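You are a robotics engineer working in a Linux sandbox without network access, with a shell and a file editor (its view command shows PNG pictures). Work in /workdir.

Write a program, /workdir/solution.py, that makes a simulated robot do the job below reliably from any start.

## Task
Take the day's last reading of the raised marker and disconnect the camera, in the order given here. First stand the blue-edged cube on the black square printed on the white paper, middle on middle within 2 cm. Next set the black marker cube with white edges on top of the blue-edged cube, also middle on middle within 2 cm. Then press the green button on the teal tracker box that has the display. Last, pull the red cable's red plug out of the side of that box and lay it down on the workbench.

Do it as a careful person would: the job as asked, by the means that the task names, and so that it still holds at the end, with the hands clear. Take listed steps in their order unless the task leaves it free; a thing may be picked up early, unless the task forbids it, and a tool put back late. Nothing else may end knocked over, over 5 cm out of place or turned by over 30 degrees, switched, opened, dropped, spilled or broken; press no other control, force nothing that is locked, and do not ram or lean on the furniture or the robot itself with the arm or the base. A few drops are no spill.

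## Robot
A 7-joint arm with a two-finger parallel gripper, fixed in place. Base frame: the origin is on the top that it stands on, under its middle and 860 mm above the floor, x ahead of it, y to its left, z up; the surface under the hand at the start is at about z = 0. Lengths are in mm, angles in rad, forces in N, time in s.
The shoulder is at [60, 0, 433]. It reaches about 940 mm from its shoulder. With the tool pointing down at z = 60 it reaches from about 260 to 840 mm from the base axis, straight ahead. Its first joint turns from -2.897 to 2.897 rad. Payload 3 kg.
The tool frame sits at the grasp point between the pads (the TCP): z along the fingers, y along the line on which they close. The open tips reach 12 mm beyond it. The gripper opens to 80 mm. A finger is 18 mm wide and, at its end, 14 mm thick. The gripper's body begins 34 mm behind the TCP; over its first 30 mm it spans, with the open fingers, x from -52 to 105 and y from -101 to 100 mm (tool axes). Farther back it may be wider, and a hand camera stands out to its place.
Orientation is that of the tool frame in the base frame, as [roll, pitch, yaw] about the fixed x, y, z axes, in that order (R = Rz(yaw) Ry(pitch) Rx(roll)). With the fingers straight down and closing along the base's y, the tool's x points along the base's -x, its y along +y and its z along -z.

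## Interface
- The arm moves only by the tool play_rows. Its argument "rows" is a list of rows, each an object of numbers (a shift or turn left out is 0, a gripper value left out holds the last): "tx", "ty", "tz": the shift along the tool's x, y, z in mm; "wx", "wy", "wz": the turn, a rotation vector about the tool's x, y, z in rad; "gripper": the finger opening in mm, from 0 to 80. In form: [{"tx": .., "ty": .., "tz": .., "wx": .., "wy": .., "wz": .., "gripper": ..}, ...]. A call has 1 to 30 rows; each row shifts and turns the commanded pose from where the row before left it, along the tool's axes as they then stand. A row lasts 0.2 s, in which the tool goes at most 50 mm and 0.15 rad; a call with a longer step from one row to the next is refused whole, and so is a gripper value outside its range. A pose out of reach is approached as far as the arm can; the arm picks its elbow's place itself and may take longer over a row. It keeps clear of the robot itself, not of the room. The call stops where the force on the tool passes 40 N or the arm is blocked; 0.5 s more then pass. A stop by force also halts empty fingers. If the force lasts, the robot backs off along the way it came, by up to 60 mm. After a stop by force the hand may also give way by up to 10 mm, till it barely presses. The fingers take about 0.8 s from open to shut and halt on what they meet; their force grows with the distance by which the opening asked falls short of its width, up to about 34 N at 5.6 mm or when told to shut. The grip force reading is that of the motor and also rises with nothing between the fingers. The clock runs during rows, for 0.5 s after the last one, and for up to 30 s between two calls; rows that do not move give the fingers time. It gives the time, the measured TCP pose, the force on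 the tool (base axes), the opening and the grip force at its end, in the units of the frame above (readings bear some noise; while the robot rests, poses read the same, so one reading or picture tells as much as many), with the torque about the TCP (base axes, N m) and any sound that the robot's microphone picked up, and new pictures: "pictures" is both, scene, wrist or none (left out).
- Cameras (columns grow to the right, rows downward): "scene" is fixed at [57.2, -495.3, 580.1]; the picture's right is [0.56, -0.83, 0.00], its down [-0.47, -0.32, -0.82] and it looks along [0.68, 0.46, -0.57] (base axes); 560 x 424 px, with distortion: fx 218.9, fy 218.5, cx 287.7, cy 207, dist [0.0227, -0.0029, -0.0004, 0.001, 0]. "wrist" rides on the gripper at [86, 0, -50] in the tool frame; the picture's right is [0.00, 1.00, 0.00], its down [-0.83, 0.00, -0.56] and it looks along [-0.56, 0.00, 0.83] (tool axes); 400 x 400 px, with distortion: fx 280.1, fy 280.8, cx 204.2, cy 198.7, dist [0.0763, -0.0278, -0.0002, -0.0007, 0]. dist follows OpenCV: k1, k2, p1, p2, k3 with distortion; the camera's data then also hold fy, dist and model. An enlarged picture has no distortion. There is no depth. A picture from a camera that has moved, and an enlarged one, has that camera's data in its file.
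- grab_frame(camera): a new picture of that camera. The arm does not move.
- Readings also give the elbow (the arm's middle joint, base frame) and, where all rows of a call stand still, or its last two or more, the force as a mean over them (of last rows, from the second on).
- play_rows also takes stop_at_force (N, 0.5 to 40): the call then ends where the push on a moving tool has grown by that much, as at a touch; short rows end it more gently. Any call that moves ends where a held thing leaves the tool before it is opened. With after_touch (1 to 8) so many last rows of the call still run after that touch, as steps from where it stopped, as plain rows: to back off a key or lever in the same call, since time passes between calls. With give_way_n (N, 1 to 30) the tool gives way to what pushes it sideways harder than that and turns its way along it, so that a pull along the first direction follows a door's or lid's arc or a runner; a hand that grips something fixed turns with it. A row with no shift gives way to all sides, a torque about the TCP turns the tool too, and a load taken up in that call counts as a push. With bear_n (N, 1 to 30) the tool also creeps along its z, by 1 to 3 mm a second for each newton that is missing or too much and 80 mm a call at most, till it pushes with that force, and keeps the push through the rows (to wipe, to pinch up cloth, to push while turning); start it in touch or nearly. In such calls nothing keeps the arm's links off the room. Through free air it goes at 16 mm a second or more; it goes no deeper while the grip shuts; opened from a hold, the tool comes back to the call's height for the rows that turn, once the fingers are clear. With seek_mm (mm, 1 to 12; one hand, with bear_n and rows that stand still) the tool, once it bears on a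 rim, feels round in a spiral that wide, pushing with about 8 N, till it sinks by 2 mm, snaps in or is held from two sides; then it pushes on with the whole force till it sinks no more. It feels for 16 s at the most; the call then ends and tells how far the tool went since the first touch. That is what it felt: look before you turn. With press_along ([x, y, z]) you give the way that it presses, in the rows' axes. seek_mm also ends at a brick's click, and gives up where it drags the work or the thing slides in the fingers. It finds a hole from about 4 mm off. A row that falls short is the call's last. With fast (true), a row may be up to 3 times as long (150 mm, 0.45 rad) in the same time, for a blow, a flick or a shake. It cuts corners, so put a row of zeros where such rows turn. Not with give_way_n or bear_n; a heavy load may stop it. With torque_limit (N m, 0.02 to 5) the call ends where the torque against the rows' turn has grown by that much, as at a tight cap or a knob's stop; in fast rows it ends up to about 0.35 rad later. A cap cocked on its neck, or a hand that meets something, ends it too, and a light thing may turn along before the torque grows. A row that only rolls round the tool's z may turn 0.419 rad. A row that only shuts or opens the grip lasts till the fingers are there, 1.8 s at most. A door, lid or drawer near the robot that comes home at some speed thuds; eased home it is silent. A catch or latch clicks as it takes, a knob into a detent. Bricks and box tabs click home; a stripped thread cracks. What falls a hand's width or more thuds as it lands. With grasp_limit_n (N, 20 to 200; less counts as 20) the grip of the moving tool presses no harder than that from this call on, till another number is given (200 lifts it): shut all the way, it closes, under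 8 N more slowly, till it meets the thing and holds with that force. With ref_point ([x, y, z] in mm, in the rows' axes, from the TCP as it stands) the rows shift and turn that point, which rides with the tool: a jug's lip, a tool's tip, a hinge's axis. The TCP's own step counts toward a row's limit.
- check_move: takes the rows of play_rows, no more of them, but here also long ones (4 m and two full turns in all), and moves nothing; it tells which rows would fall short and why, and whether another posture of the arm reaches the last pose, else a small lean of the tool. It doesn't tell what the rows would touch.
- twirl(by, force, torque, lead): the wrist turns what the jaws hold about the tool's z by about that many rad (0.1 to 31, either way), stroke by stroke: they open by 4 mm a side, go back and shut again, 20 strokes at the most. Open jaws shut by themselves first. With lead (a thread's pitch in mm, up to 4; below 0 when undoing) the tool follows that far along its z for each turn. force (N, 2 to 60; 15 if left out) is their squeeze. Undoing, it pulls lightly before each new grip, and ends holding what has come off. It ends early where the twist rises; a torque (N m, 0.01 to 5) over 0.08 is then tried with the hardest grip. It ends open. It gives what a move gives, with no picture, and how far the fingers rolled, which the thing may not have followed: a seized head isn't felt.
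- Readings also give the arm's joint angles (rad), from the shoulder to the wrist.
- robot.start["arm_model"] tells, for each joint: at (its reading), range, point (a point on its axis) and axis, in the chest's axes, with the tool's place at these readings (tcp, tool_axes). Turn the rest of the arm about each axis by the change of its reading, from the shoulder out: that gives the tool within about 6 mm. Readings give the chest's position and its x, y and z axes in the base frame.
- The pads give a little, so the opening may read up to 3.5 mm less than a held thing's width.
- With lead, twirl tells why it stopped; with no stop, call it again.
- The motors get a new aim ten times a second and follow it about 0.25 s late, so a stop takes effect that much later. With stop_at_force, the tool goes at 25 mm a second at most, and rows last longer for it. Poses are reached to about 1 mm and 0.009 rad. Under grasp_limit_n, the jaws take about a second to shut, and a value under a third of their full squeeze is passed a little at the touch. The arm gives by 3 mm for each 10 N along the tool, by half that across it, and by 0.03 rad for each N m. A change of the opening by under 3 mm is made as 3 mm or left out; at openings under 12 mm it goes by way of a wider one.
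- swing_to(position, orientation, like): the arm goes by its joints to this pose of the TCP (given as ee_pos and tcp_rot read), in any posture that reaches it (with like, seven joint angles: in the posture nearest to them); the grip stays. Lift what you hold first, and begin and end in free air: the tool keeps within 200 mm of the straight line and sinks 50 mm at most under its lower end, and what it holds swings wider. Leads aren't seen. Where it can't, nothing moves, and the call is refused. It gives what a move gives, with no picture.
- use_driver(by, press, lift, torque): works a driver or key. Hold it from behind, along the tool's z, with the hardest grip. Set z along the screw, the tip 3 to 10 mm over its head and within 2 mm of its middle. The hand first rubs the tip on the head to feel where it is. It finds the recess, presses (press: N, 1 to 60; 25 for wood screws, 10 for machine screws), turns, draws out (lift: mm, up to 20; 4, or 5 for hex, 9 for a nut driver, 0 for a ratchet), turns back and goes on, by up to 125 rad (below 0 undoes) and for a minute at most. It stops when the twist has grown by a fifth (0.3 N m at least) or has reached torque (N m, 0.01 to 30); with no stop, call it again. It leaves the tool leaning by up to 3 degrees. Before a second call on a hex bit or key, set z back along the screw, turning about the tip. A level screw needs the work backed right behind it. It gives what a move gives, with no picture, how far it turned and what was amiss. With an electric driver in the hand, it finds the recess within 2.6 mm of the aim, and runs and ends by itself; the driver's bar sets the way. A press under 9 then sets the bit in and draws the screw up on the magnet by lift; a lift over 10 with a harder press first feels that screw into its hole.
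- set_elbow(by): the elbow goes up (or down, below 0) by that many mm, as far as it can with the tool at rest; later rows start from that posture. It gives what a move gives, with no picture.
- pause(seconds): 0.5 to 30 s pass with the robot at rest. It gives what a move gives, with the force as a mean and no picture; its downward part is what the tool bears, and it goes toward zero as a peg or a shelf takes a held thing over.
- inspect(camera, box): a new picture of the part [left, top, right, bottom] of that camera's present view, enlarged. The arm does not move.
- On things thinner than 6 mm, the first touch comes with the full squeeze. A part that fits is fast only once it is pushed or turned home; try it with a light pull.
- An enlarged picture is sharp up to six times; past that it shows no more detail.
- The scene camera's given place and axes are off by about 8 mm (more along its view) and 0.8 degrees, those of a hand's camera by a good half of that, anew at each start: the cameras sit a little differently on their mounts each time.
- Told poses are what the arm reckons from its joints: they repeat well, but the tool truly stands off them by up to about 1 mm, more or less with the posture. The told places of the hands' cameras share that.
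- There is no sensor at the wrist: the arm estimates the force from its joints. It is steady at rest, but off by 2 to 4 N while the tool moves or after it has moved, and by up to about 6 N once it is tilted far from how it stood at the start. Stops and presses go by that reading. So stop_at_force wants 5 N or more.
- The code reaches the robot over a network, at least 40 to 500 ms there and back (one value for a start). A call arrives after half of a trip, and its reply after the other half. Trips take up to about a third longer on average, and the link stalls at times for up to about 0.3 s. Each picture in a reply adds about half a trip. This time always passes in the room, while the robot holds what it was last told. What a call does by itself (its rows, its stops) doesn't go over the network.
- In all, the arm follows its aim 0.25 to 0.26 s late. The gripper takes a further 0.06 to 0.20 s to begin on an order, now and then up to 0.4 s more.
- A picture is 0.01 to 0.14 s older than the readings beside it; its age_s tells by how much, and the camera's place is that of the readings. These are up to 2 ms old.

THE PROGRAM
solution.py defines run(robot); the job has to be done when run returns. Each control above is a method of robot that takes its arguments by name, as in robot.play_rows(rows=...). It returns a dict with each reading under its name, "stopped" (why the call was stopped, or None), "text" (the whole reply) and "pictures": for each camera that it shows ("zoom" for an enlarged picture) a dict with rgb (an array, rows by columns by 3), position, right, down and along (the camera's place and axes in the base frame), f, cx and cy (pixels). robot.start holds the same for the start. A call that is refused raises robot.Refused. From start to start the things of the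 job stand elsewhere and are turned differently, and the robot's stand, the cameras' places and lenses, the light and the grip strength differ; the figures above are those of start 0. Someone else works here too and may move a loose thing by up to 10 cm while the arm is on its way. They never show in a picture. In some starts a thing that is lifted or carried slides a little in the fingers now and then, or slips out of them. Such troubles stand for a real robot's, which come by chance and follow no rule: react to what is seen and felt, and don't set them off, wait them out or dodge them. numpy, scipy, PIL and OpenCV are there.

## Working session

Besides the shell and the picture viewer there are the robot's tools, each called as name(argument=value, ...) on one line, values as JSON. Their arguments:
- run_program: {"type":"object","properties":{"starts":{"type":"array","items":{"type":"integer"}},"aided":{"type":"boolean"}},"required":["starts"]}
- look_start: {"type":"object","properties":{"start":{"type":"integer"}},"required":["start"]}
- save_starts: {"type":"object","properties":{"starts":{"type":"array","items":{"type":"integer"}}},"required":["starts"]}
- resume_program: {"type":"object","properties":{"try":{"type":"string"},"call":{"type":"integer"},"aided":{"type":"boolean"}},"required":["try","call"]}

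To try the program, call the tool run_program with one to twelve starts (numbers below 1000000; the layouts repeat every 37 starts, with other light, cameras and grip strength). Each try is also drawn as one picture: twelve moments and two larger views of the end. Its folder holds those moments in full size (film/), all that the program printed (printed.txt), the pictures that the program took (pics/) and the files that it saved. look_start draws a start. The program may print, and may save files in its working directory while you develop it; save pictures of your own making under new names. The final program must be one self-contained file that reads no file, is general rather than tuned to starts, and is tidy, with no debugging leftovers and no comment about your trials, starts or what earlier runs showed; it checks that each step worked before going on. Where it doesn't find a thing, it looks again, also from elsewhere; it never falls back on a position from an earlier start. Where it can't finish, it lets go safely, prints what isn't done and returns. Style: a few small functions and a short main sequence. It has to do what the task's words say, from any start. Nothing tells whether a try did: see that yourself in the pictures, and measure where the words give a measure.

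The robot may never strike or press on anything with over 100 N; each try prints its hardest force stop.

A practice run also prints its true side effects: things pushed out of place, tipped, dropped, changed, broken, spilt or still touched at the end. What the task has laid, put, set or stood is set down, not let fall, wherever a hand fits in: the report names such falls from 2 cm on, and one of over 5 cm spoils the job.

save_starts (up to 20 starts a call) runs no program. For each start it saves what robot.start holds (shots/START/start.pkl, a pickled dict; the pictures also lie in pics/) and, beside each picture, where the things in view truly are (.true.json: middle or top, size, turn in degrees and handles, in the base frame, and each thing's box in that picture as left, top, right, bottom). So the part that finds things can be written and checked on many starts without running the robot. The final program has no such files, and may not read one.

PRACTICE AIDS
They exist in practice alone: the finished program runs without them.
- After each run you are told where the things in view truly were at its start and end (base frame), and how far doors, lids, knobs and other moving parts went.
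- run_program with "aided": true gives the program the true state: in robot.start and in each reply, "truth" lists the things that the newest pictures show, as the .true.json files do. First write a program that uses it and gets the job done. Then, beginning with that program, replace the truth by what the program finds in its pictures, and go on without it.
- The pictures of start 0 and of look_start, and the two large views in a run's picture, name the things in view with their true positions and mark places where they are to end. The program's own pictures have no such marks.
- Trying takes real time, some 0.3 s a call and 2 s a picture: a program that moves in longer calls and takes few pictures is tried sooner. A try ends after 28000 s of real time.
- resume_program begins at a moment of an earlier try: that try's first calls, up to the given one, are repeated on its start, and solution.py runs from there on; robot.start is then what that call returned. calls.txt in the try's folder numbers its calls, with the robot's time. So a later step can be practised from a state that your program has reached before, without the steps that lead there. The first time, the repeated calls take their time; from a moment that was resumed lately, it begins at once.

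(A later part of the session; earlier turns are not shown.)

```bash
cd /workdir && cat src/a_head.py src/b_see.py
```

```text
"""Stack two cubes on the printed square, press CAPTURE on the tracker box, unplug its camera.

Lengths are in mm, angles in rad, places in the base frame; the workbench is z = 0.
"""
from collections import namedtuple
from functools import cached_property
from itertools import product

import cv2
import numpy as np
from scipy.ndimage import maximum_filter
from scipy.optimize import least_squares
from scipy.spatial.transform import Rotation

# Things with a black square on them: their height, that square's side, what they may stand on.
Thing = namedtuple("Thing", "name size tag floors")
SQUARE = Thing("printed square", 0.0, 41.0, (0.0,))
BLUE = Thing("blue-edged cube", 40.0, 21.6, (0.0,))
MARKER = Thing("marker cube", 50.0, 42.0, (0.0, 40.0))
BOX = Thing("tracker box", 77.0, 0.0, (0.0,))

# The middle of a thing's top and its turn. For the box: the green button, with x toward the plug.
Spot = namedtuple("Spot", "top yaw")
Pose = namedtuple("Pose", "at axes")

BUTTON_TOP = 79.5
BUTTON_RADIUS = 9.0
BUTTON_GAP = 44.0
PLUG_HEIGHT = 30.0
PLUG_WIDTH = 20.0
PLUG_THICKNESS = 14.0
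CLUTTER_HEIGHT = 65.0
CARRY_HEIGHT = 105.0
TRAVEL_HEIGHT = 160.0

UP = np.array([0.0, 0.0, 1.0])
SHOULDER = np.array([60.0, 0.0, 433.0])
REACH = 950.0
CAMERA_AT = np.array([86.0, 0.0, -50.0])
CAMERA_ALONG = np.array([-0.563, 0.0, 0.826])
CORNERS = np.array([[-1.0, -1.0], [1.0, -1.0], [1.0, 1.0], [-1.0, 1.0]])


class Unfinished(Exception):
    """A step could not be done."""


def turn(axis, angle):
    return Rotation.from_euler(axis, angle).as_matrix()


def heading(vector):
    return np.arctan2(vector[1], vector[0])


def wrap(angle, period=2 * np.pi):
    return (angle + period / 2) % period - period / 2


def apart(a, b):
    """Level distance between two points."""
    return np.hypot(a[0] - b[0], a[1] - b[1])


def beside(spot, x, y, z):
    """The point at x, y in a spot's own axes, z above the bench."""
    return spot.top * [1, 1, 0] + turn("z", spot.yaw) @ [x, y, z]


# ---------------------------------------------------------------- pictures

class View:
    """A picture with its camera; `error` is the camera's shift and turn in its own axes."""

    def __init__(self, picture, error=np.zeros(6)):
        told = np.array([picture["right"], picture["down"], picture["along"]], float)
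        self.picture = picture
        self.rgb = picture["rgb"]
        self.at = np.asarray(picture["position"], float) + error[:3] @ told
        self.axes = Rotation.from_rotvec(error[3:]).as_matrix() @ told
        self.focal = np.array([picture["f"], picture.get("fy", picture["f"])])
        self.middle = np.array([picture["cx"], picture["cy"]])
        self.dist = np.asarray(picture.get("dist", np.zeros(5)), float)

    @cached_property
    def quads(self):
        return dark_quads(self.rgb)

    def pixels(self, points):
        local = (np.asarray(points) - self.at) @ self.axes.T
        flat = local[..., :2] / np.maximum(local[..., 2:], 1e-3)
        r2 = np.minimum((flat ** 2).sum(axis=-1, keepdims=True), 3.0)
        bent = flat * (1 + self.dist[0] * r2 + self.dist[1] * r2 ** 2)
        return np.clip(bent * self.focal + self.middle, -1e4, 1e4)

    def slopes(self, pixels):
        lens = np.diag([*self.focal, 1.0])
        lens[:2, 2] = self.middle
        return cv2.undistortPoints(np.reshape(pixels, (-1, 1, 2)).astype(float), lens, self.dist)[:, 0]

    def on_level(self, pixels, z):
        rays = np.c_[self.slopes(pixels), np.ones(len(pixels))] @ self.axes
        return self.at + rays * (z - self.at[2]) / rays[:, 2:]

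    def shows(self, points):
        pixels = self.pixels(points)
        return ((pixels >= 0) & (pixels <= np.subtract(self.rgb.shape[1::-1], 1))).all(axis=-1)

    def log_colours(self, points):
        return np.log(sample(self.rgb, self.pixels(points)) + 8.0)


def sample(image, pixels):
    table = np.float32(pixels if pixels.ndim == 3 else pixels[None])
    values = cv2.remap(np.float32(image), table, None, cv2.INTER_LINEAR, borderMode=cv2.BORDER_REPLICATE)
    return values if pixels.ndim == 3 else values[0]


def level_grid(spot, x_range, y_range, z, step):
    """Points that cover a level rectangle given in a spot's axes."""
    x, y = np.meshgrid(np.arange(*x_range, step), np.arange(*y_range, step))
    return beside(spot, 0, 0, z) + np.dstack([x, y]) @ turn("z", spot.yaw)[:, :2].T


def ring_mean(image, inner, outer):
    span = np.arange(-int(outer), int(outer) + 1)
    radius = np.hypot(*np.meshgrid(span, span))
    kernel = np.float32((radius >= inner) & (radius <= outer))
    return cv2.filter2D(np.float32(image), -1, kernel / kernel.sum())


def peaks(score, spacing, least, count):
    found = np.argwhere((score == maximum_filter(score, spacing)) & (score > least))
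    return sorted(map(tuple, found), key=lambda index: -score[index])[:count]


def is_wood(rgb):
    hue, saturation, value = np.moveaxis(cv2.cvtColor(cv2.blur(rgb, (3, 3)), cv2.COLOR_RGB2HSV), 2, 0)
    warm = (hue > 5) & (hue < 30) & (saturation > 90) & (value > 35)
    if not warm.any():
        return warm
    return warm & (abs(hue - np.median(hue[warm])) < 7) & (saturation > 0.65 * np.median(saturation[warm]))


def bench_tiles(view, side):
    """Middles of squares that cover the wood within reach in a picture, the nearest to the arm first."""
    frame = Spot(view.at, heading(view.axes[2]))
    wood = is_wood(view.rgb)
    tiles = []
    for x, y in product(np.arange(-6, 7) * side, repeat=2):
        points = level_grid(frame, (x - side / 2, x + side / 2), (y - side / 2, y + side / 2), 0.0, side / 12)
        near = np.linalg.norm((points - SHOULDER)[..., :2], axis=2) < REACH
        if (sample(wood, view.pixels(points)) * view.shows(points) * near).mean() > 0.06:
            tiles.append(beside(frame, x, y, 0.0))
    return sorted(tiles, key=lambda middle: apart(middle, (450, 0)))


# ---------------------------------------------------------------- recognition

def sharpened(grey, quad):
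    """A dark quadrilateral's corners, from lines fitted to its edges."""
    lines = []
    for start, end in zip(quad, np.roll(quad, -1, axis=0)):
        outward = np.array([end[1] - start[1], start[0] - end[0]]) / np.linalg.norm(end - start)
        depth = (start - quad.mean(axis=0)) @ outward
        steps = np.linspace(-1, 1, 21) * np.clip(0.16 * abs(depth), 2.0, 6.0) * np.sign(depth)
        along = start + np.linspace(0.15, 0.85, 15)[:, None] * (end - start)
        rise = np.diff(sample(grey, along[:, None] + steps[:, None] * outward), axis=1)
        weight = np.maximum(rise - 0.4 * rise.max(axis=1, keepdims=True), 1e-6)
        edge = along + (weight @ (steps[1:] + steps[:-1]) / 2 / weight.sum(axis=1))[:, None] * outward
        dx, dy, x, y = cv2.fitLine(np.float32(edge), cv2.DIST_HUBER, 0.5, 0.01, 0.01).ravel()
        lines.append(np.cross([x, y, 1], [x + dx, y + dy, 1]))
    corners = np.cross(np.roll(lines, 1, axis=0), lines)
    return corners[:, :2] / corners[:, 2:] if abs(corners[:, 2]).min() > 0.1 else quad


def dark_quads(rgb):
    """Corners of the dark four-sided patches of a picture, anticlockwise as seen."""
    grey = cv2.GaussianBlur(np.float32(rgb.max(axis=2)), (0, 0), 0.7)
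    quads = []
    for level in np.geomspace(grey.min() + 14, 0.8 * grey.max() + 15, 12):
        for contour in cv2.findContours(np.uint8(grey < level), cv2.RETR_LIST, cv2.CHAIN_APPROX_SIMPLE)[0]:
            area = -cv2.contourArea(contour, oriented=True)
            if area < 90 or contour.min() == 0 or (contour.max(axis=(0, 1)) + 1 == grey.shape[::-1]).any():
                continue
            hull = cv2.convexHull(contour, clockwise=True)
            quad = np.float64(cv2.approxPolyDP(hull, 0.035 * cv2.arcLength(hull, True), True)[:, 0])
            if len(quad) == 4 and area > 0.8 * cv2.contourArea(hull):
                quad = sharpened(grey, sharpened(grey, quad))
                if all(abs(np.sort(quad, axis=0) - np.sort(other, axis=0)).max() > 1 for other in quads):
                    quads.append(quad)
    return quads


def looks_like(view, thing, corners):
    """Whether a square in space is black, with white marks and the surround that the thing has."""
    middle = corners.mean(axis=0)
    outline = np.linspace(corners, np.roll(corners, -1, axis=0), 9)[1:-1].reshape(-1, 3) - middle

    def band(scale):
        return view.log_colours(middle + scale * outline)

    black, white, outer = band(0.86), band(1.07 if thing is MARKER else 1.14), band(1.55)
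    marks = np.concatenate([band(0.29), band(0.57)])
    halfway = (np.median(black[:, 1]) + np.median(white[:, 1])) / 2
    if (np.median(white[:, 1] - black[:, 1]) < 0.4 or np.mean(black[:, 1] < halfway) < 0.9
            or np.mean(white[:, 1] > halfway) < 0.75 or np.mean(marks[:, 1] > halfway) < 0.05):
        return False
    if thing is BLUE:
        red, green, blue = np.median(outer - white, axis=0)
        return blue - red > 0.35 and blue > green
    on_paper = np.mean(abs(outer - band(1.2)).max(axis=1) < 0.25) > 0.85 and np.median(outer[:, 2]) > halfway
    return on_paper == (thing is SQUARE) and np.ptp(np.percentile(marks, 95, axis=0)) < 0.9


def square_fit(corners):
    """Side and turn of the level square nearest to four corners, and each corner's miss (x + iy)."""
    offsets = (corners - corners.mean(axis=0)) @ [1, 1j, 0]
    fit = np.mean(offsets / (CORNERS @ [1, 1j]))
    return 2 * abs(fit), np.angle(fit), offsets - fit * (CORNERS @ [1, 1j])


def find_tag(view, thing):
    """The thing standing on one of its floors: its spot and its top square's pixels, or None."""
    best, least = None, 0.11
    for quad, floor in product(view.quads, thing.floors):
        corners = view.on_level(quad, floor + thing.size)
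        side, yaw, misses = square_fit(corners)
        misfit = (abs(side - thing.tag) + abs(misses).max()) / thing.tag
        if misfit < least and apart(corners[0], SHOULDER) < REACH and looks_like(view, thing, corners):
            best, least = (Spot(corners.mean(axis=0), yaw), quad), misfit
    return best


def find_held(view, thing, hand):
    """The pose, in the tool's axes, of the cube between the fingers, or None."""
    model = np.c_[CORNERS * thing.tag / 2, np.zeros(4)]
    for quad in sorted(view.quads, key=lambda quad: -cv2.contourArea(np.float32(quad))):
        slopes = view.slopes(quad)
        solved, spin, shift = cv2.solvePnP(model, slopes, np.eye(3), None, flags=cv2.SOLVEPNP_IPPE)
        if not solved or not np.isfinite(spin).all():
            continue
        spin, shift = cv2.solvePnPRefineLM(model, slopes, np.eye(3), None, spin, shift)
        axes = view.axes.T @ cv2.Rodrigues(spin)[0]
        face = view.at + shift.ravel() @ view.axes
        corners = face + model @ axes.T
        middle = (face - axes[:, 2] * thing.size / 2 - hand.at) @ hand.axes
        if (np.linalg.norm(middle) < 0.8 * thing.size and abs(view.pixels(corners) - quad).max() < 2.5
                and looks_like(view, thing, corners)):
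            return Pose(middle, hand.axes.T @ axes)
    return None


def find_box(view, near, half):
    """The green button with the white one beside it, both on a plain dark top, or None."""
    step = 1.0
    grid = level_grid(Spot(near, 0.0), (-half, half), (-half, half), BOX.size, step)
    red, green, blue = np.moveaxis(view.log_colours(grid), 2, 0)

    def disc_score(feature):
        inside, around = (0, 0.75 * BUTTON_RADIUS), (1.5 * BUTTON_RADIUS, 1.9 * BUTTON_RADIUS)
        mean = [ring_mean(feature, *ring) for ring in (inside, around)]
        spread = [np.sqrt(abs(ring_mean(feature ** 2, *ring) - m ** 2)) for ring, m in zip((inside, around), mean)]
        return (mean[0] - mean[1] - 1.5 * sum(spread)) * view.shows(grid)

    def middle_of(feature, index):
        rows, columns = np.indices(feature.shape)
        radius = np.hypot(rows - index[0], columns - index[1]) / BUTTON_RADIUS
        halfway = (feature[radius < 0.5].mean() + feature[abs(radius - 1.7) < 0.2].mean()) / 2
        return grid[(radius < 1.6) & (feature > halfway)].mean(axis=0)

    greenness, paleness = green - (red + blue) / 2, (red + green + blue) / 3
    whites = peaks(disc_score(paleness), 15, 0.2, 8)
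    for first, second in product(peaks(disc_score(greenness), 15, 0.12, 4), whites):
        if abs(apart(first, second) * step - BUTTON_GAP) < 7:
            capture, clear = middle_of(greenness, first), middle_of(paleness, second)
            return Spot(capture, heading(clear - capture))
    return None


def find_plug(view, box, z):
    """The middle of the wide end of the red cable beside the box, taken to be at height z, or None."""
    grid = level_grid(box, (BUTTON_GAP, 260), (-70, 110), z, 1.0)
    red = (view.log_colours(grid) @ [1, -2, 1] > 0.45) & view.shows(grid)
    red = cv2.morphologyEx(np.uint8(red), cv2.MORPH_CLOSE, np.ones((3, 3)))
    wide = cv2.morphologyEx(red, cv2.MORPH_OPEN, cv2.getStructuringElement(cv2.MORPH_ELLIPSE, (17, 17)))
    count, labels, stats, middles = cv2.connectedComponentsWithStats(wide)
    fitting = [label for label in range(1, count) if 400 < stats[label, cv2.CC_STAT_AREA] < 1900]
    if not fitting:
        return None
    return grid[labels == min(fitting, key=lambda label: middles[label, 0])].mean(axis=0)


def camera_error(sightings, thing):
    """The hand camera's error that makes sightings of one square agree, and how far they still differ."""
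    height = sightings[0][1].top[2]

    def misses(error):
        squares = [View(view.picture, error).on_level(quad, height) for view, _, quad in sightings]
        middles = np.mean(squares, axis=1)
        sides, _, shapes = zip(*map(square_fit, squares))
        return np.r_[(middles - middles.mean(axis=0)).ravel(), np.subtract(sides, thing.tag),
                     np.real(shapes).ravel(), np.imag(shapes).ravel()]

    usual = np.repeat([4.0, 0.008], 3)
    error = least_squares(lambda x: np.r_[misses(x * usual) / 0.25, x], np.zeros(6)).x
    return error * usual, max(abs(misses(error * usual)).max(), abs(error).max() / 4)
```

```bash
cd /workdir && cat src/c_plan.py
```

```text
# ---------------------------------------------------------------- planning

def block_points(*blocks):
    """Points that fill blocks, each given by its x, y and z range."""
    return np.array([point for block in blocks for point in product(
        *(np.linspace(low, high, 2 + int((high - low) / 20)) for low, high in block))])


HAND = block_points(((-26, 26), (-101, 101), (-100, -34)), ((-52, -28), (-20, 20), (-86, -42)),
                    ((76, 110), (-16, 16), (-82, -44)), ((-45, 45), (-45, 45), (-250, -110)))
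OPEN_FINGERS = block_points(((-9, 9), (40, 54), (-9, 12)), ((-9, 9), (-54, -40), (-9, 12)),
                            ((-9, 9), (50, 65), (-34, -22)), ((-9, 9), (-65, -50), (-34, -22)))
SHUT_FINGERS = block_points(((-9, 9), (-14, 14), (-9, 12)), ((-9, 9), (-25, 25), (-34, -22)))

# Blocks to keep clear of, as lower and upper corner: the robot's own stand and column, in the base
# frame; the tracker's other controls, its case, display and camera post, in the box's axes.
STAND = [((-205, -140, 0), (152, 218, 101)), ((-100, -85, 0), (135, 85, 520))]
CONTROLS = [((34, -10, 0), (54, 10, 80)), ((-120, -20, 0), (-36, 20, 96))]
TRACKER = CONTROLS + [((-135, -38, 0), (70, 115, 74)), ((-125, 62, 0), (66, 115, 108)),
                      ((170, 70, 0), (720, 400, 365))]


def tool_axes(look, lean=0.0, roll=0.0):
    """Fingers down and hand camera facing the heading `look`; `lean` points the fingers that way."""
    return turn("z", look) @ turn("y", np.pi - lean) @ turn("x", roll)


def look_of(pose):
    return heading(pose.axes[:, 1]) - np.pi / 2


def at_height(pose, z):
    return Pose(np.array([*pose.at[:2], z]), pose.axes)


def posture(pose):
    """With the elbow up: the wrist's distance from the shoulder, its bend, and its twist from mid-range."""
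    upper_arm, forearm, along = 326.6, 392.8, pose.axes[:, 2]
    flange = pose.at - 207 * along - SHOULDER
    outward = flange * [1, 1, 0] / np.hypot(*flange[:2])
    offset = outward - (outward @ along) * along
    wrist = flange - 88 * offset / np.linalg.norm(offset)
    stretch = np.linalg.norm(wrist)
    corner = np.arccos(np.clip((stretch ** 2 + forearm ** 2 - upper_arm ** 2) / (2 * stretch * forearm), -1, 1))
    bend = np.arctan2(wrist[2], wrist @ outward) - corner - 0.21 - np.arctan2(along[2], along @ outward)
    return stretch, bend, wrap(np.arctan2(offset @ pose.axes[:, 1], -offset @ pose.axes[:, 0]) + np.pi / 4)


def strain(pose):
    """The cost of a pose's tilt and of its nearness to the arm's limits."""
    stretch, bend, twist = posture(pose)
    excess = [(stretch - 680) / 12, (250 - stretch) / 12, (-0.2 - bend) / 0.08, (abs(twist) - 2.1) / 0.15]
    return (np.maximum(excess, 0) ** 2).sum() + 6 * (1 + pose.axes[2, 2]) + 0.05 * (twist - np.pi / 4) ** 2


def nearness(points, blocks, frame=Spot(np.zeros(3), 0.0)):
    """A cost that rises steeply as points come near the blocks."""
    local = (points - beside(frame, 0, 0, 0)) @ turn("z", frame.yaw)
    gaps = np.array([np.linalg.norm(local - np.clip(local, *block), axis=1) for block in blocks])
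    return 20 * (np.maximum(1 - gaps / 25, 0) ** 3).sum()


def hand_cost(pose, box):
    points = pose.at + HAND @ pose.axes.T
    return (strain(pose) + nearness(points, STAND) + nearness(points, TRACKER, box)
            + max(22 - points[:, 2].min(), 0) ** 2 / 4)


def viewpoints(point, distance, box, unlike):
    """Poses that aim the hand camera at a point, best first; headings in `unlike` are shunned."""
    rated = []
    for look, lean in product(np.arange(24) * np.pi / 12, (-0.4, -0.2, 0.0, 0.2, 0.4)):
        axes = tool_axes(look, lean)
        pose = Pose(point - axes @ (CAMERA_AT + distance * CAMERA_ALONG), axes)
        cost = hand_cost(pose, box) + 2 * (lean + 0.3) ** 2 + max(point[2] + 55 - pose.at[2], 115 - pose.at[2], 0)
        rated.append((cost + sum(4 * max(1.1 - abs(wrap(look - other)), 0) for other in unlike), pose))
    return best_first(rated)


def placings(middle, yaw, cube, up, box):
    """Rated poses that hold a cube upright at `middle`; `cube` and its `up` are in the tool's axes."""
    level = Rotation.align_vectors([UP], [tool_axes(0.0) @ up])[0].as_matrix() @ tool_axes(0.0)
    edge = (level @ cube.axes)[:, np.argmin(abs(up @ cube.axes))]
    rated = []
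    for step in range(24):
        axes = turn("z", yaw - heading(edge) + step * np.pi / 12) @ level
        pose = Pose(middle - axes @ cube.at, axes)
        rated.append((hand_cost(pose, box) + (step % 6 > 0), pose))
    return rated


def clutter_mask(view, thing, spot):
    """Where a picture shows something else than bare bench or the cube itself."""
    half = thing.size / 2 + 2
    cube = [beside(spot, x, y, spot.top[2] - z) for x, y, z in product((-half, half), (-half, half), (0, thing.size))]
    mask = np.uint8(~is_wood(view.rgb))
    cv2.fillConvexPoly(mask, cv2.convexHull(np.int32(view.pixels(cube))), 0)
    return cv2.dilate(cv2.morphologyEx(mask, cv2.MORPH_OPEN, np.ones((5, 5))), np.ones((11, 11)))


def grasps(view, thing, spot, goal, box):
    """Grasps of a cube that clear its neighbours and can set it on `goal`, best first.

    A grasp across the cube's edges is a last resort, for when no pair of faces leaves room for the hand.
    """
    clutter = clutter_mask(view, thing, spot)
    at = spot.top - UP * thing.size / 4
    rated = []
    for lean in np.linspace(-0.48, 0.48, 9):
        axes = tool_axes(0.0, lean)
        cube = Pose(-axes[2] * thing.size / 4, axes.T)
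        onward = min(cost for cost, _ in placings(goal.top + UP * thing.size / 2, goal.yaw, cube, axes[2], box))
        for step in range(8):
            pose = Pose(at, tool_axes(spot.yaw + step * np.pi / 4, lean))
            points = at + np.r_[HAND, OPEN_FINGERS] @ pose.axes.T
            low = points[(points[:, 2] < CLUTTER_HEIGHT) & view.shows(points)]
            blocked = sample(clutter, view.pixels(low)).sum() if len(low) else 0.0
            rated.append((hand_cost(pose, box) + onward + 0.5 * blocked + 15 * (step % 2), pose))
    return best_first(rated)


def presses(box):
    """Poses that put one corner of the shut fingers on the green button, best first."""
    rated = []
    for look, lean, roll in product(np.arange(24) * np.pi / 12, (-0.3, 0.3, 0.45, 0.6, 0.7), (-0.2, 0.2)):
        axes = tool_axes(look, lean, roll)
        corners = np.c_[CORNERS * [7.5, 12.0], np.full(4, 12.0)] @ axes.T
        pose = Pose(beside(box, 0, 0, BUTTON_TOP) - corners[np.argmin(corners[:, 2])], axes)
        rated.append((hand_cost(pose, box) + nearness(pose.at + SHUT_FINGERS @ axes.T, CONTROLS, box), pose))
    return best_first(rated)


def best_first(rated):
    return [pose for _, pose in sorted(rated, key=lambda item: item[0])]


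def route(start, goal, height):
    """Poses up to at least `height`, across and down: round the column, the way the wrist can turn."""
    z = max(start.at[2], goal.at[2], height)
    share = np.linspace(0, 1, 9)
    line = np.linspace(start.at, goal.at, len(share)) - SHOULDER
    bearings = np.arctan2(line[:, 1], line[:, 0])
    if abs(bearings[-1] - bearings[0]) > 2.5:
        bearings = np.linspace(bearings[0], bearings[-1], len(share))
    twists = [posture(pose)[2] - np.pi / 4 for pose in (start, goal)]
    twists = [twist + wrap(bearing - look_of(pose) - twist)
              for twist, bearing, pose in zip(twists, bearings[[0, -1]], (start, goal))]
    tilts = [Rotation.from_matrix(tool_axes(look_of(pose)).T @ pose.axes).as_rotvec() for pose in (start, goal)]
    across = [Pose(np.array([*(SHOULDER[:2] + radius * turn("z", bearing)[:2, 0]), z]),
                   tool_axes(bearing - twist) @ Rotation.from_rotvec(tilt).as_matrix())
              for radius, bearing, twist, tilt in zip(np.maximum(np.hypot(line[:, 0], line[:, 1]), 330), bearings,
                                                      np.linspace(*twists, len(share)),
                                                      np.linspace(*tilts, len(share)))]
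    return [at_height(start, z), *across, at_height(goal, z), goal]


def rows_through(start, poses, step, swing=0.14):
    """Rows that take the tool straight from pose to pose, by at most `step` and `swing` each."""
    rows = []
    for goal in poses:
        shift, spin = goal.at - start.at, Rotation.from_matrix(start.axes.T @ goal.axes).as_rotvec()
        count = int(np.ceil(max(np.linalg.norm(shift) / step, np.linalg.norm(spin) / swing) - 1e-6))
        for index in range(count):
            axes = start.axes @ Rotation.from_rotvec(spin * index / count).as_matrix()
            values = np.r_[shift @ axes, spin] / count
            rows.append(dict(zip(("tx", "ty", "tz", "wx", "wy", "wz"), values.tolist())))
        start = goal
    return rows


# ---------------------------------------------------------------- arm

class Arm:
    """Moves the tool; each move tells whether it ran to its end."""

    def __init__(self, robot):
        self.robot = robot
        self.reading = robot.start
        self.heard = ""

    @property
    def pose(self):
        return Pose(np.array(self.reading["ee_pos"], float), turn("xyz", self.reading["tcp_rot"]))

    @property
    def width(self):
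        return self.reading["width"]

    def play(self, rows, **options):
        self.heard = ""
        for first in range(0, len(rows), 30):
            self.reading = self.robot.play_rows(rows=rows[first:first + 30], **options)
            self.heard += self.reading.get("heard") or ""
            if self.reading["stopped"]:
                return False
        return True

    def grip(self, opening):
        return self.play([{"gripper": opening}])

    def line(self, goal, step=25.0, **options):
        return self.play(rows_through(self.pose, [goal], step), **options)

    def rise(self, z=TRAVEL_HEIGHT):
        return self.pose.at[2] >= z or self.line(at_height(self.pose, z))

    def travel(self, goal, height=TRAVEL_HEIGHT):
        done = self.play(rows_through(self.pose, route(self.pose, goal, height), 40.0))
        return done and np.linalg.norm(self.pose.at - goal.at) < 8

    def reachable(self, poses, height=TRAVEL_HEIGHT):
        """The first of the poses that the arm can travel to."""
        for pose in poses[:40]:
            rows = rows_through(self.pose, route(self.pose, pose, height), 1000.0, 1.0)
            if "fall short" not in self.robot.check_move(rows=rows)["text"]:
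                return pose
        raise Unfinished("a place is out of the arm's reach")
```

```bash
cd /workdir && cat src/d_job.py; cat dev/wrap.py; cat dev/build.sh; ls runs
```

```text
# ---------------------------------------------------------------- looking

class Eyes:
    """Looks for things and keeps where each was seen last."""

    def __init__(self, robot, arm):
        self.robot = robot
        self.arm = arm
        self.error = np.zeros(6)
        self.known = {}

    @property
    def box(self):
        return self.known[BOX]

    def view(self, camera="wrist"):
        picture = self.robot.grab_frame(camera=camera)["pictures"][camera]
        return View(picture, self.error * (camera == "wrist"))

    def enlarged(self, view, middle, half, camera="wrist"):
        """A close view of the surroundings of a point; the view itself if it hardly shows them."""
        frame = Spot(middle, heading(view.axes[0]))
        pixels = view.pixels([beside(frame, x, y, middle[2] + z) for x, y, z in
                              product((-half, half), (-half, half), (0, half / 3))])
        size = view.rgb.shape[1::-1]
        low, high = (np.clip(corner, 0, size).astype(int) for corner in (pixels.min(axis=0), pixels.max(axis=0)))
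        if (high - low).min() < 20:
            return view
        picture = self.robot.inspect(camera=camera, box=[*low.tolist(), *high.tolist()])["pictures"]["zoom"]
        return View(picture, self.error * (camera == "wrist"))

    def scan(self, camera, wanted):
        """Goes over the bench in enlarged pictures till the wanted things are known."""
        whole = self.view(camera)
        for middle in bench_tiles(whole, 250.0):
            if all(thing in self.known for thing in wanted):
                return
            view = self.enlarged(whole, middle, 160.0, camera)
            for thing in {SQUARE, BLUE, MARKER, BOX} - set(self.known):
                found = find_box(view, middle, 260.0) if thing is BOX else find_tag(view, thing)
                if found:
                    self.known[thing] = found if thing is BOX else found[0]

    def search(self, thing):
        """Looks for a lost thing with both cameras, from several places high over the bench."""
        self.known.pop(thing, None)
        for bearing in (0.0, 0.8, -0.8, 1.5, -1.5):
            self.arm.travel(Pose(SHOULDER + turn("z", bearing) @ [400, 0, 10], tool_axes(bearing, -0.3)))
            for camera in ("wrist", "scene"):
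                self.scan(camera, [thing])
                if thing in self.known:
                    return
        raise Unfinished(f"the {thing.name} is nowhere to be seen")

    def see(self, thing, whole=None):
        """Looks for the thing from where the hand is; gives (view, spot, pixels of its square) or None."""
        whole = whole or self.view()
        if thing is BOX:
            rough = find_box(whole, self.box.top, 150.0) or self.box
            view = self.enlarged(whole, beside(rough, BUTTON_GAP / 2, 0, BOX.size), 55.0)
            spot = find_box(view, rough.top, 100.0)
            found = spot and (spot, None)
        else:
            self.known.update({other: found[0] for other in (SQUARE, BLUE, MARKER)
                               if (found := find_tag(whole, other))})
            rough = find_tag(whole, thing)
            view = self.enlarged(whole, self.known[thing].top, 45.0 if rough else 110.0)
            found = find_tag(view, thing)
            if not found:
                view, found = whole, rough
        if not found:
            return None
        self.known[thing] = found[0]
        return view, *found

    def aim_at(self, point, distance, unlike=()):
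        self.arm.travel(self.arm.reachable(viewpoints(point, distance, self.box, unlike)))
        self.arm.play([{}])
        return self.view()

    def locate(self, thing):
        """Goes to look at the thing, elsewhere too if need be; gives its spot and the view of it."""
        for attempt in range(3):
            if attempt or thing not in self.known:
                self.search(thing)
            tried = []
            for distance in (270.0, 400.0):
                whole = self.aim_at(self.known[thing].top, distance, tried)
                if self.see(thing, whole):
                    return self.known[thing], whole
                tried.append(look_of(self.arm.pose))
        raise Unfinished(f"the {thing.name} cannot be made out")

    def calibrate(self, thing):
        """Finds how the hand camera sits on its mount, from one square seen from three sides."""
        spot, whole = self.locate(thing)
        sightings, looks = [self.see(thing, whole)], [look_of(self.arm.pose)]
        for distance in (190.0, 230.0):
            sightings.append(self.see(thing, self.aim_at(spot.top, distance, looks)))
            looks.append(look_of(self.arm.pose))
        if not all(sightings):
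            return False
        error, disagreement = camera_error(sightings, thing)
        if disagreement < 1.0:
            self.error = error
        return disagreement < 1.0

    def held(self, thing, view=None):
        return find_held(view or self.view(), thing, self.arm.pose)


# ---------------------------------------------------------------- steps

def holds(arm, thing):
    return thing.size - 5 < arm.width < 1.42 * thing.size + 2


def release(arm, opening=80.0):
    arm.grip(opening)
    arm.rise()


def pick(arm, eyes, thing, goal):
    """Takes hold of a cube and lifts it; gives its pose in the tool's axes, or None."""
    arm.grip(80.0)
    spot, view = eyes.locate(thing)
    grasp = arm.reachable(grasps(view, thing, spot, goal, eyes.box))
    if not arm.travel(at_height(grasp, spot.top[2] + 55)) or not eyes.see(thing):
        return None
    now = eyes.known[thing]
    if apart(now.top, spot.top) > 6 or abs(wrap(now.yaw - spot.yaw, np.pi / 2)) > 0.1:
        return None
    grasp = Pose(grasp.at + now.top - spot.top, grasp.axes)
    expected = Pose((now.top - UP * thing.size / 2 - grasp.at) @ grasp.axes, grasp.axes.T @ turn("z", now.yaw))
    if arm.line(grasp, 5.0, stop_at_force=8):
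        cube = eyes.held(thing)
        there = np.linalg.norm(cube.at - expected.at) < 8 if cube else not eyes.see(thing)
        if there and arm.grip(0.0) and holds(arm, thing):
            return expected
    release(arm)
    return None


def put(arm, eyes, thing, cube, base):
    """Sets the held cube down on the middle of `base`, unless it is lost on the way."""
    up = arm.pose.axes[2]

    def poses_on(spot):
        nonlocal up
        axis = cube.axes[:, np.argmax(abs(up @ cube.axes))]
        up = axis * np.sign(up @ axis)
        return best_first(placings(spot.top + UP * thing.size / 2, spot.yaw, cube, up, eyes.box))

    def over(spot, z):
        pose = arm.reachable(poses_on(spot), CARRY_HEIGHT)
        return arm.travel(at_height(pose, pose.at[2] + z), CARRY_HEIGHT) and holds(arm, thing)

    goal = eyes.known[base]
    if not over(goal, 70.0):
        return
    view = eyes.view()
    cube = eyes.held(thing, view) or cube
    if eyes.see(base, view) and apart(eyes.known[base].top, goal.top) > 30 and not over(eyes.known[base], 70.0):
        return
    goal = eyes.known[base]
    for gap in (70.0, 12.0):
        pose = min(poses_on(goal), key=lambda pose: abs(wrap(look_of(pose) - look_of(arm.pose))))
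        if not arm.line(at_height(pose, pose.at[2] + gap), 10.0) or not holds(arm, thing):
            return
    cube = eyes.held(thing) or cube
    pose = min(poses_on(goal), key=lambda pose: abs(wrap(look_of(pose) - look_of(arm.pose))))
    arm.line(at_height(pose, pose.at[2] + 8), 5.0, stop_at_force=8)
    arm.line(at_height(pose, pose.at[2] - 6), 2.0, stop_at_force=6)
    release(arm)


def set_down(arm):
    """Lowers whatever is held till it stands, and lets go."""
    if 5 < arm.width < 76 and arm.reading["grasp_force"] > 8:
        arm.line(at_height(arm.pose, 17.0), 4.0, stop_at_force=6)
    release(arm)


def stands_on(eyes, thing, base):
    spot, _ = eyes.locate(thing)
    below = eyes.known[base].top
    return abs(spot.top[2] - below[2] - thing.size) < 5 and apart(spot.top, below) < 8


def stack(arm, eyes, thing, base):
    for _ in range(8):
        cube = pick(arm, eyes, thing, eyes.known[base])
        if cube:
            put(arm, eyes, thing, cube, base)
            set_down(arm)
            if stands_on(eyes, thing, base):
                return
    raise Unfinished(f"the {thing.name} does not stand on the {base.name}")


def press_button(arm, eyes):
    for force in (6, 9, 13):
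        box, _ = eyes.locate(BOX)
        arm.grip(0.0)
        touch = arm.reachable(presses(box))
        if not arm.travel(at_height(touch, touch.at[2] + 35)):
            continue
        arm.line(at_height(touch, touch.at[2] + 8), 8.0)
        deepest = at_height(touch, touch.at[2] - 7)
        back = rows_through(deepest, [at_height(touch, touch.at[2] + 11)], 6.0)
        arm.play(rows_through(arm.pose, [deepest], 1.5) + back, stop_at_force=force, after_touch=len(back))
        clicked = "click" in arm.heard
        arm.rise()
        if clicked:
            return
    raise Unfinished("the green button did not click")


def locate_plug(eyes, z):
    tried = []
    for distance in (260.0, 300.0, 360.0):
        near = beside(eyes.box, 120, 20, z)
        plug = find_plug(eyes.enlarged(eyes.aim_at(near, distance, tried), near, 75.0), eyes.box, z)
        if plug is not None:
            return plug
        tried.append(look_of(eyes.arm.pose))
    raise Unfinished("the red plug cannot be made out")


def unplug(arm, eyes):
    arm.grip(44.0)
    outward, forward = turn("z", eyes.box.yaw)[:, 0], -turn("z", eyes.box.yaw)[:, 1]
    for _ in range(3):
        plug = locate_plug(eyes, PLUG_HEIGHT)
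        grasp = Pose(plug + 3 * outward + 9.5 * UP, tool_axes(eyes.box.yaw + np.pi, 0.2))
        above = at_height(grasp, 125.0)
        if (arm.travel(Pose(above.at + 70 * forward, above.axes)) and arm.line(above)
                and arm.line(at_height(grasp, 62.0), 12.0) and arm.line(grasp, 4.0, stop_at_force=8)
                and arm.grip(0.0) and abs(arm.width - PLUG_WIDTH) < 4):
            out = Pose(grasp.at + 27 * outward, grasp.axes)
            if arm.line(out, 2.0):
                laid = Pose(out.at + 18 * forward - (PLUG_HEIGHT - PLUG_THICKNESS / 2 + 1) * UP, out.axes)
                arm.line(at_height(laid, out.at[2] - 10), 5.0)
                arm.line(laid, 1.5, stop_at_force=5)
        release(arm, 44.0)
        arm.line(Pose(arm.pose.at + 70 * forward, arm.pose.axes))
        if (locate_plug(eyes, PLUG_THICKNESS / 2) - plug) @ outward > 15:
            return
    raise Unfinished("the red plug is still in its socket")


def run(robot):
    arm = Arm(robot)
    eyes = Eyes(robot, arm)
    try:
        eyes.scan("scene", [SQUARE, BLUE, MARKER, BOX])
        for thing in (BOX, SQUARE):
            if thing not in eyes.known:
                eyes.search(thing)
        any(eyes.calibrate(thing) for thing in (BLUE, BLUE, SQUARE))
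        stack(arm, eyes, BLUE, SQUARE)
        stack(arm, eyes, MARKER, BLUE)
        press_button(arm, eyes)
        unplug(arm, eyes)
        print("done")
    except Unfinished as trouble:
        set_down(arm)
        print("Not done:", trouble)


# ===== development wrapper =====
import sys as _sys, time as _time, traceback as _tb
_real_run = run
_LOG = open('log.txt', 'w')
def _log(*a): _LOG.write(' '.join(map(str, a)) + '\n'); _LOG.flush()
def _where():
    f = _sys._getframe(2); names = []
    while f and f.f_code.co_name != 'run':
        if f.f_code.co_name not in ('play', '<genexpr>'): names.append(f.f_code.co_name)
        f = f.f_back
    return '<'.join(names)
class _Proxy:
    def __init__(s, r): s._r = r; s.start = r.start; s.Refused = r.Refused; s.n = 0; s.events = []; s.pics = 0
    def __getattr__(s, name):
        def call(**kw):
            r = getattr(s._r, name)(**kw); s.n += 1
            if name == 'play_rows':
                p = Pose(np.array(r['ee_pos']), turn('xyz', r['tcp_rot']))
                extra = [l for l in r['text'].split('\n') if ':' not in l]
                _log(s.n, 't', r['t'], _where(), len(kw['rows']), r['ee_pos'], 'look %.2f tilt %.2f' % (wrap(look_of(p)), np.arccos(min(1, -p.axes[2, 2]))), 'w', r['width'], 'F', r['force'], 'q', np.round(r['joint angles'], 2).tolist(), r.get('heard') or '', (r['stopped'] or '')[:150], *extra)
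                if r['stopped'] and 'as much as was asked' not in r['stopped']: s.events.append(f"#{s.n} {_where()}: {r['stopped'][:90]}")
                if r.get('heard'): s.events.append(f"#{s.n} heard {r['heard']}")
            elif name == 'check_move':
                if 'every row' not in r['text']: _log(s.n, 'check', _where(), r['text'][:220])
            else:
                s.pics += 1; _log(s.n, name, _where(), kw)
            return r
        return call
def _trace(name, fmt):
    f = globals()[name]
    def g(*a, **k):
        r = f(*a, **k)
        t = fmt(r, *a)
        if t: _log('     ', name, t)
        return r
    globals()[name] = g
_trace('find_tag', lambda r, v, t: r and f'{t.name} {r[0].top.round(1)} {np.degrees(wrap(r[0].yaw, np.pi/2)):.1f}')
_trace('find_box', lambda r, *a: r and f'{r.top.round(1)} {np.degrees(r.yaw):.1f}')
_trace('find_plug', lambda r, *a: f'{None if r is None else r.round(1)}')
_trace('find_held', lambda r, *a: f'{r and (r.at.round(1), np.degrees(wrap(Rotation.from_matrix(r.axes).as_euler("xyz"), np.pi/2)).round(1))}')
_trace('camera_error', lambda r, *a: f'{r[0].round(4)} {r[1]:.2f}')
def run(robot):
    p = _Proxy(robot); t = _time.process_time()
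    try: _real_run(p)
    except Exception: _log(_tb.format_exc()); raise
    finally: print('pics', p.pics, 'cpu %.0f' % (_time.process_time() - t), '|', '; '.join(p.events))
cd /workdir; cat src/a_head.py src/b_see.py src/c_plan.py src/d_job.py > solution.py; [ "$1" = final ] || cat dev/wrap.py >> solution.py
002_start1
004_start0
005_start0
006_start0
007_start0
008_start0
011_start0
011_start10
011_start26
011_start5
```

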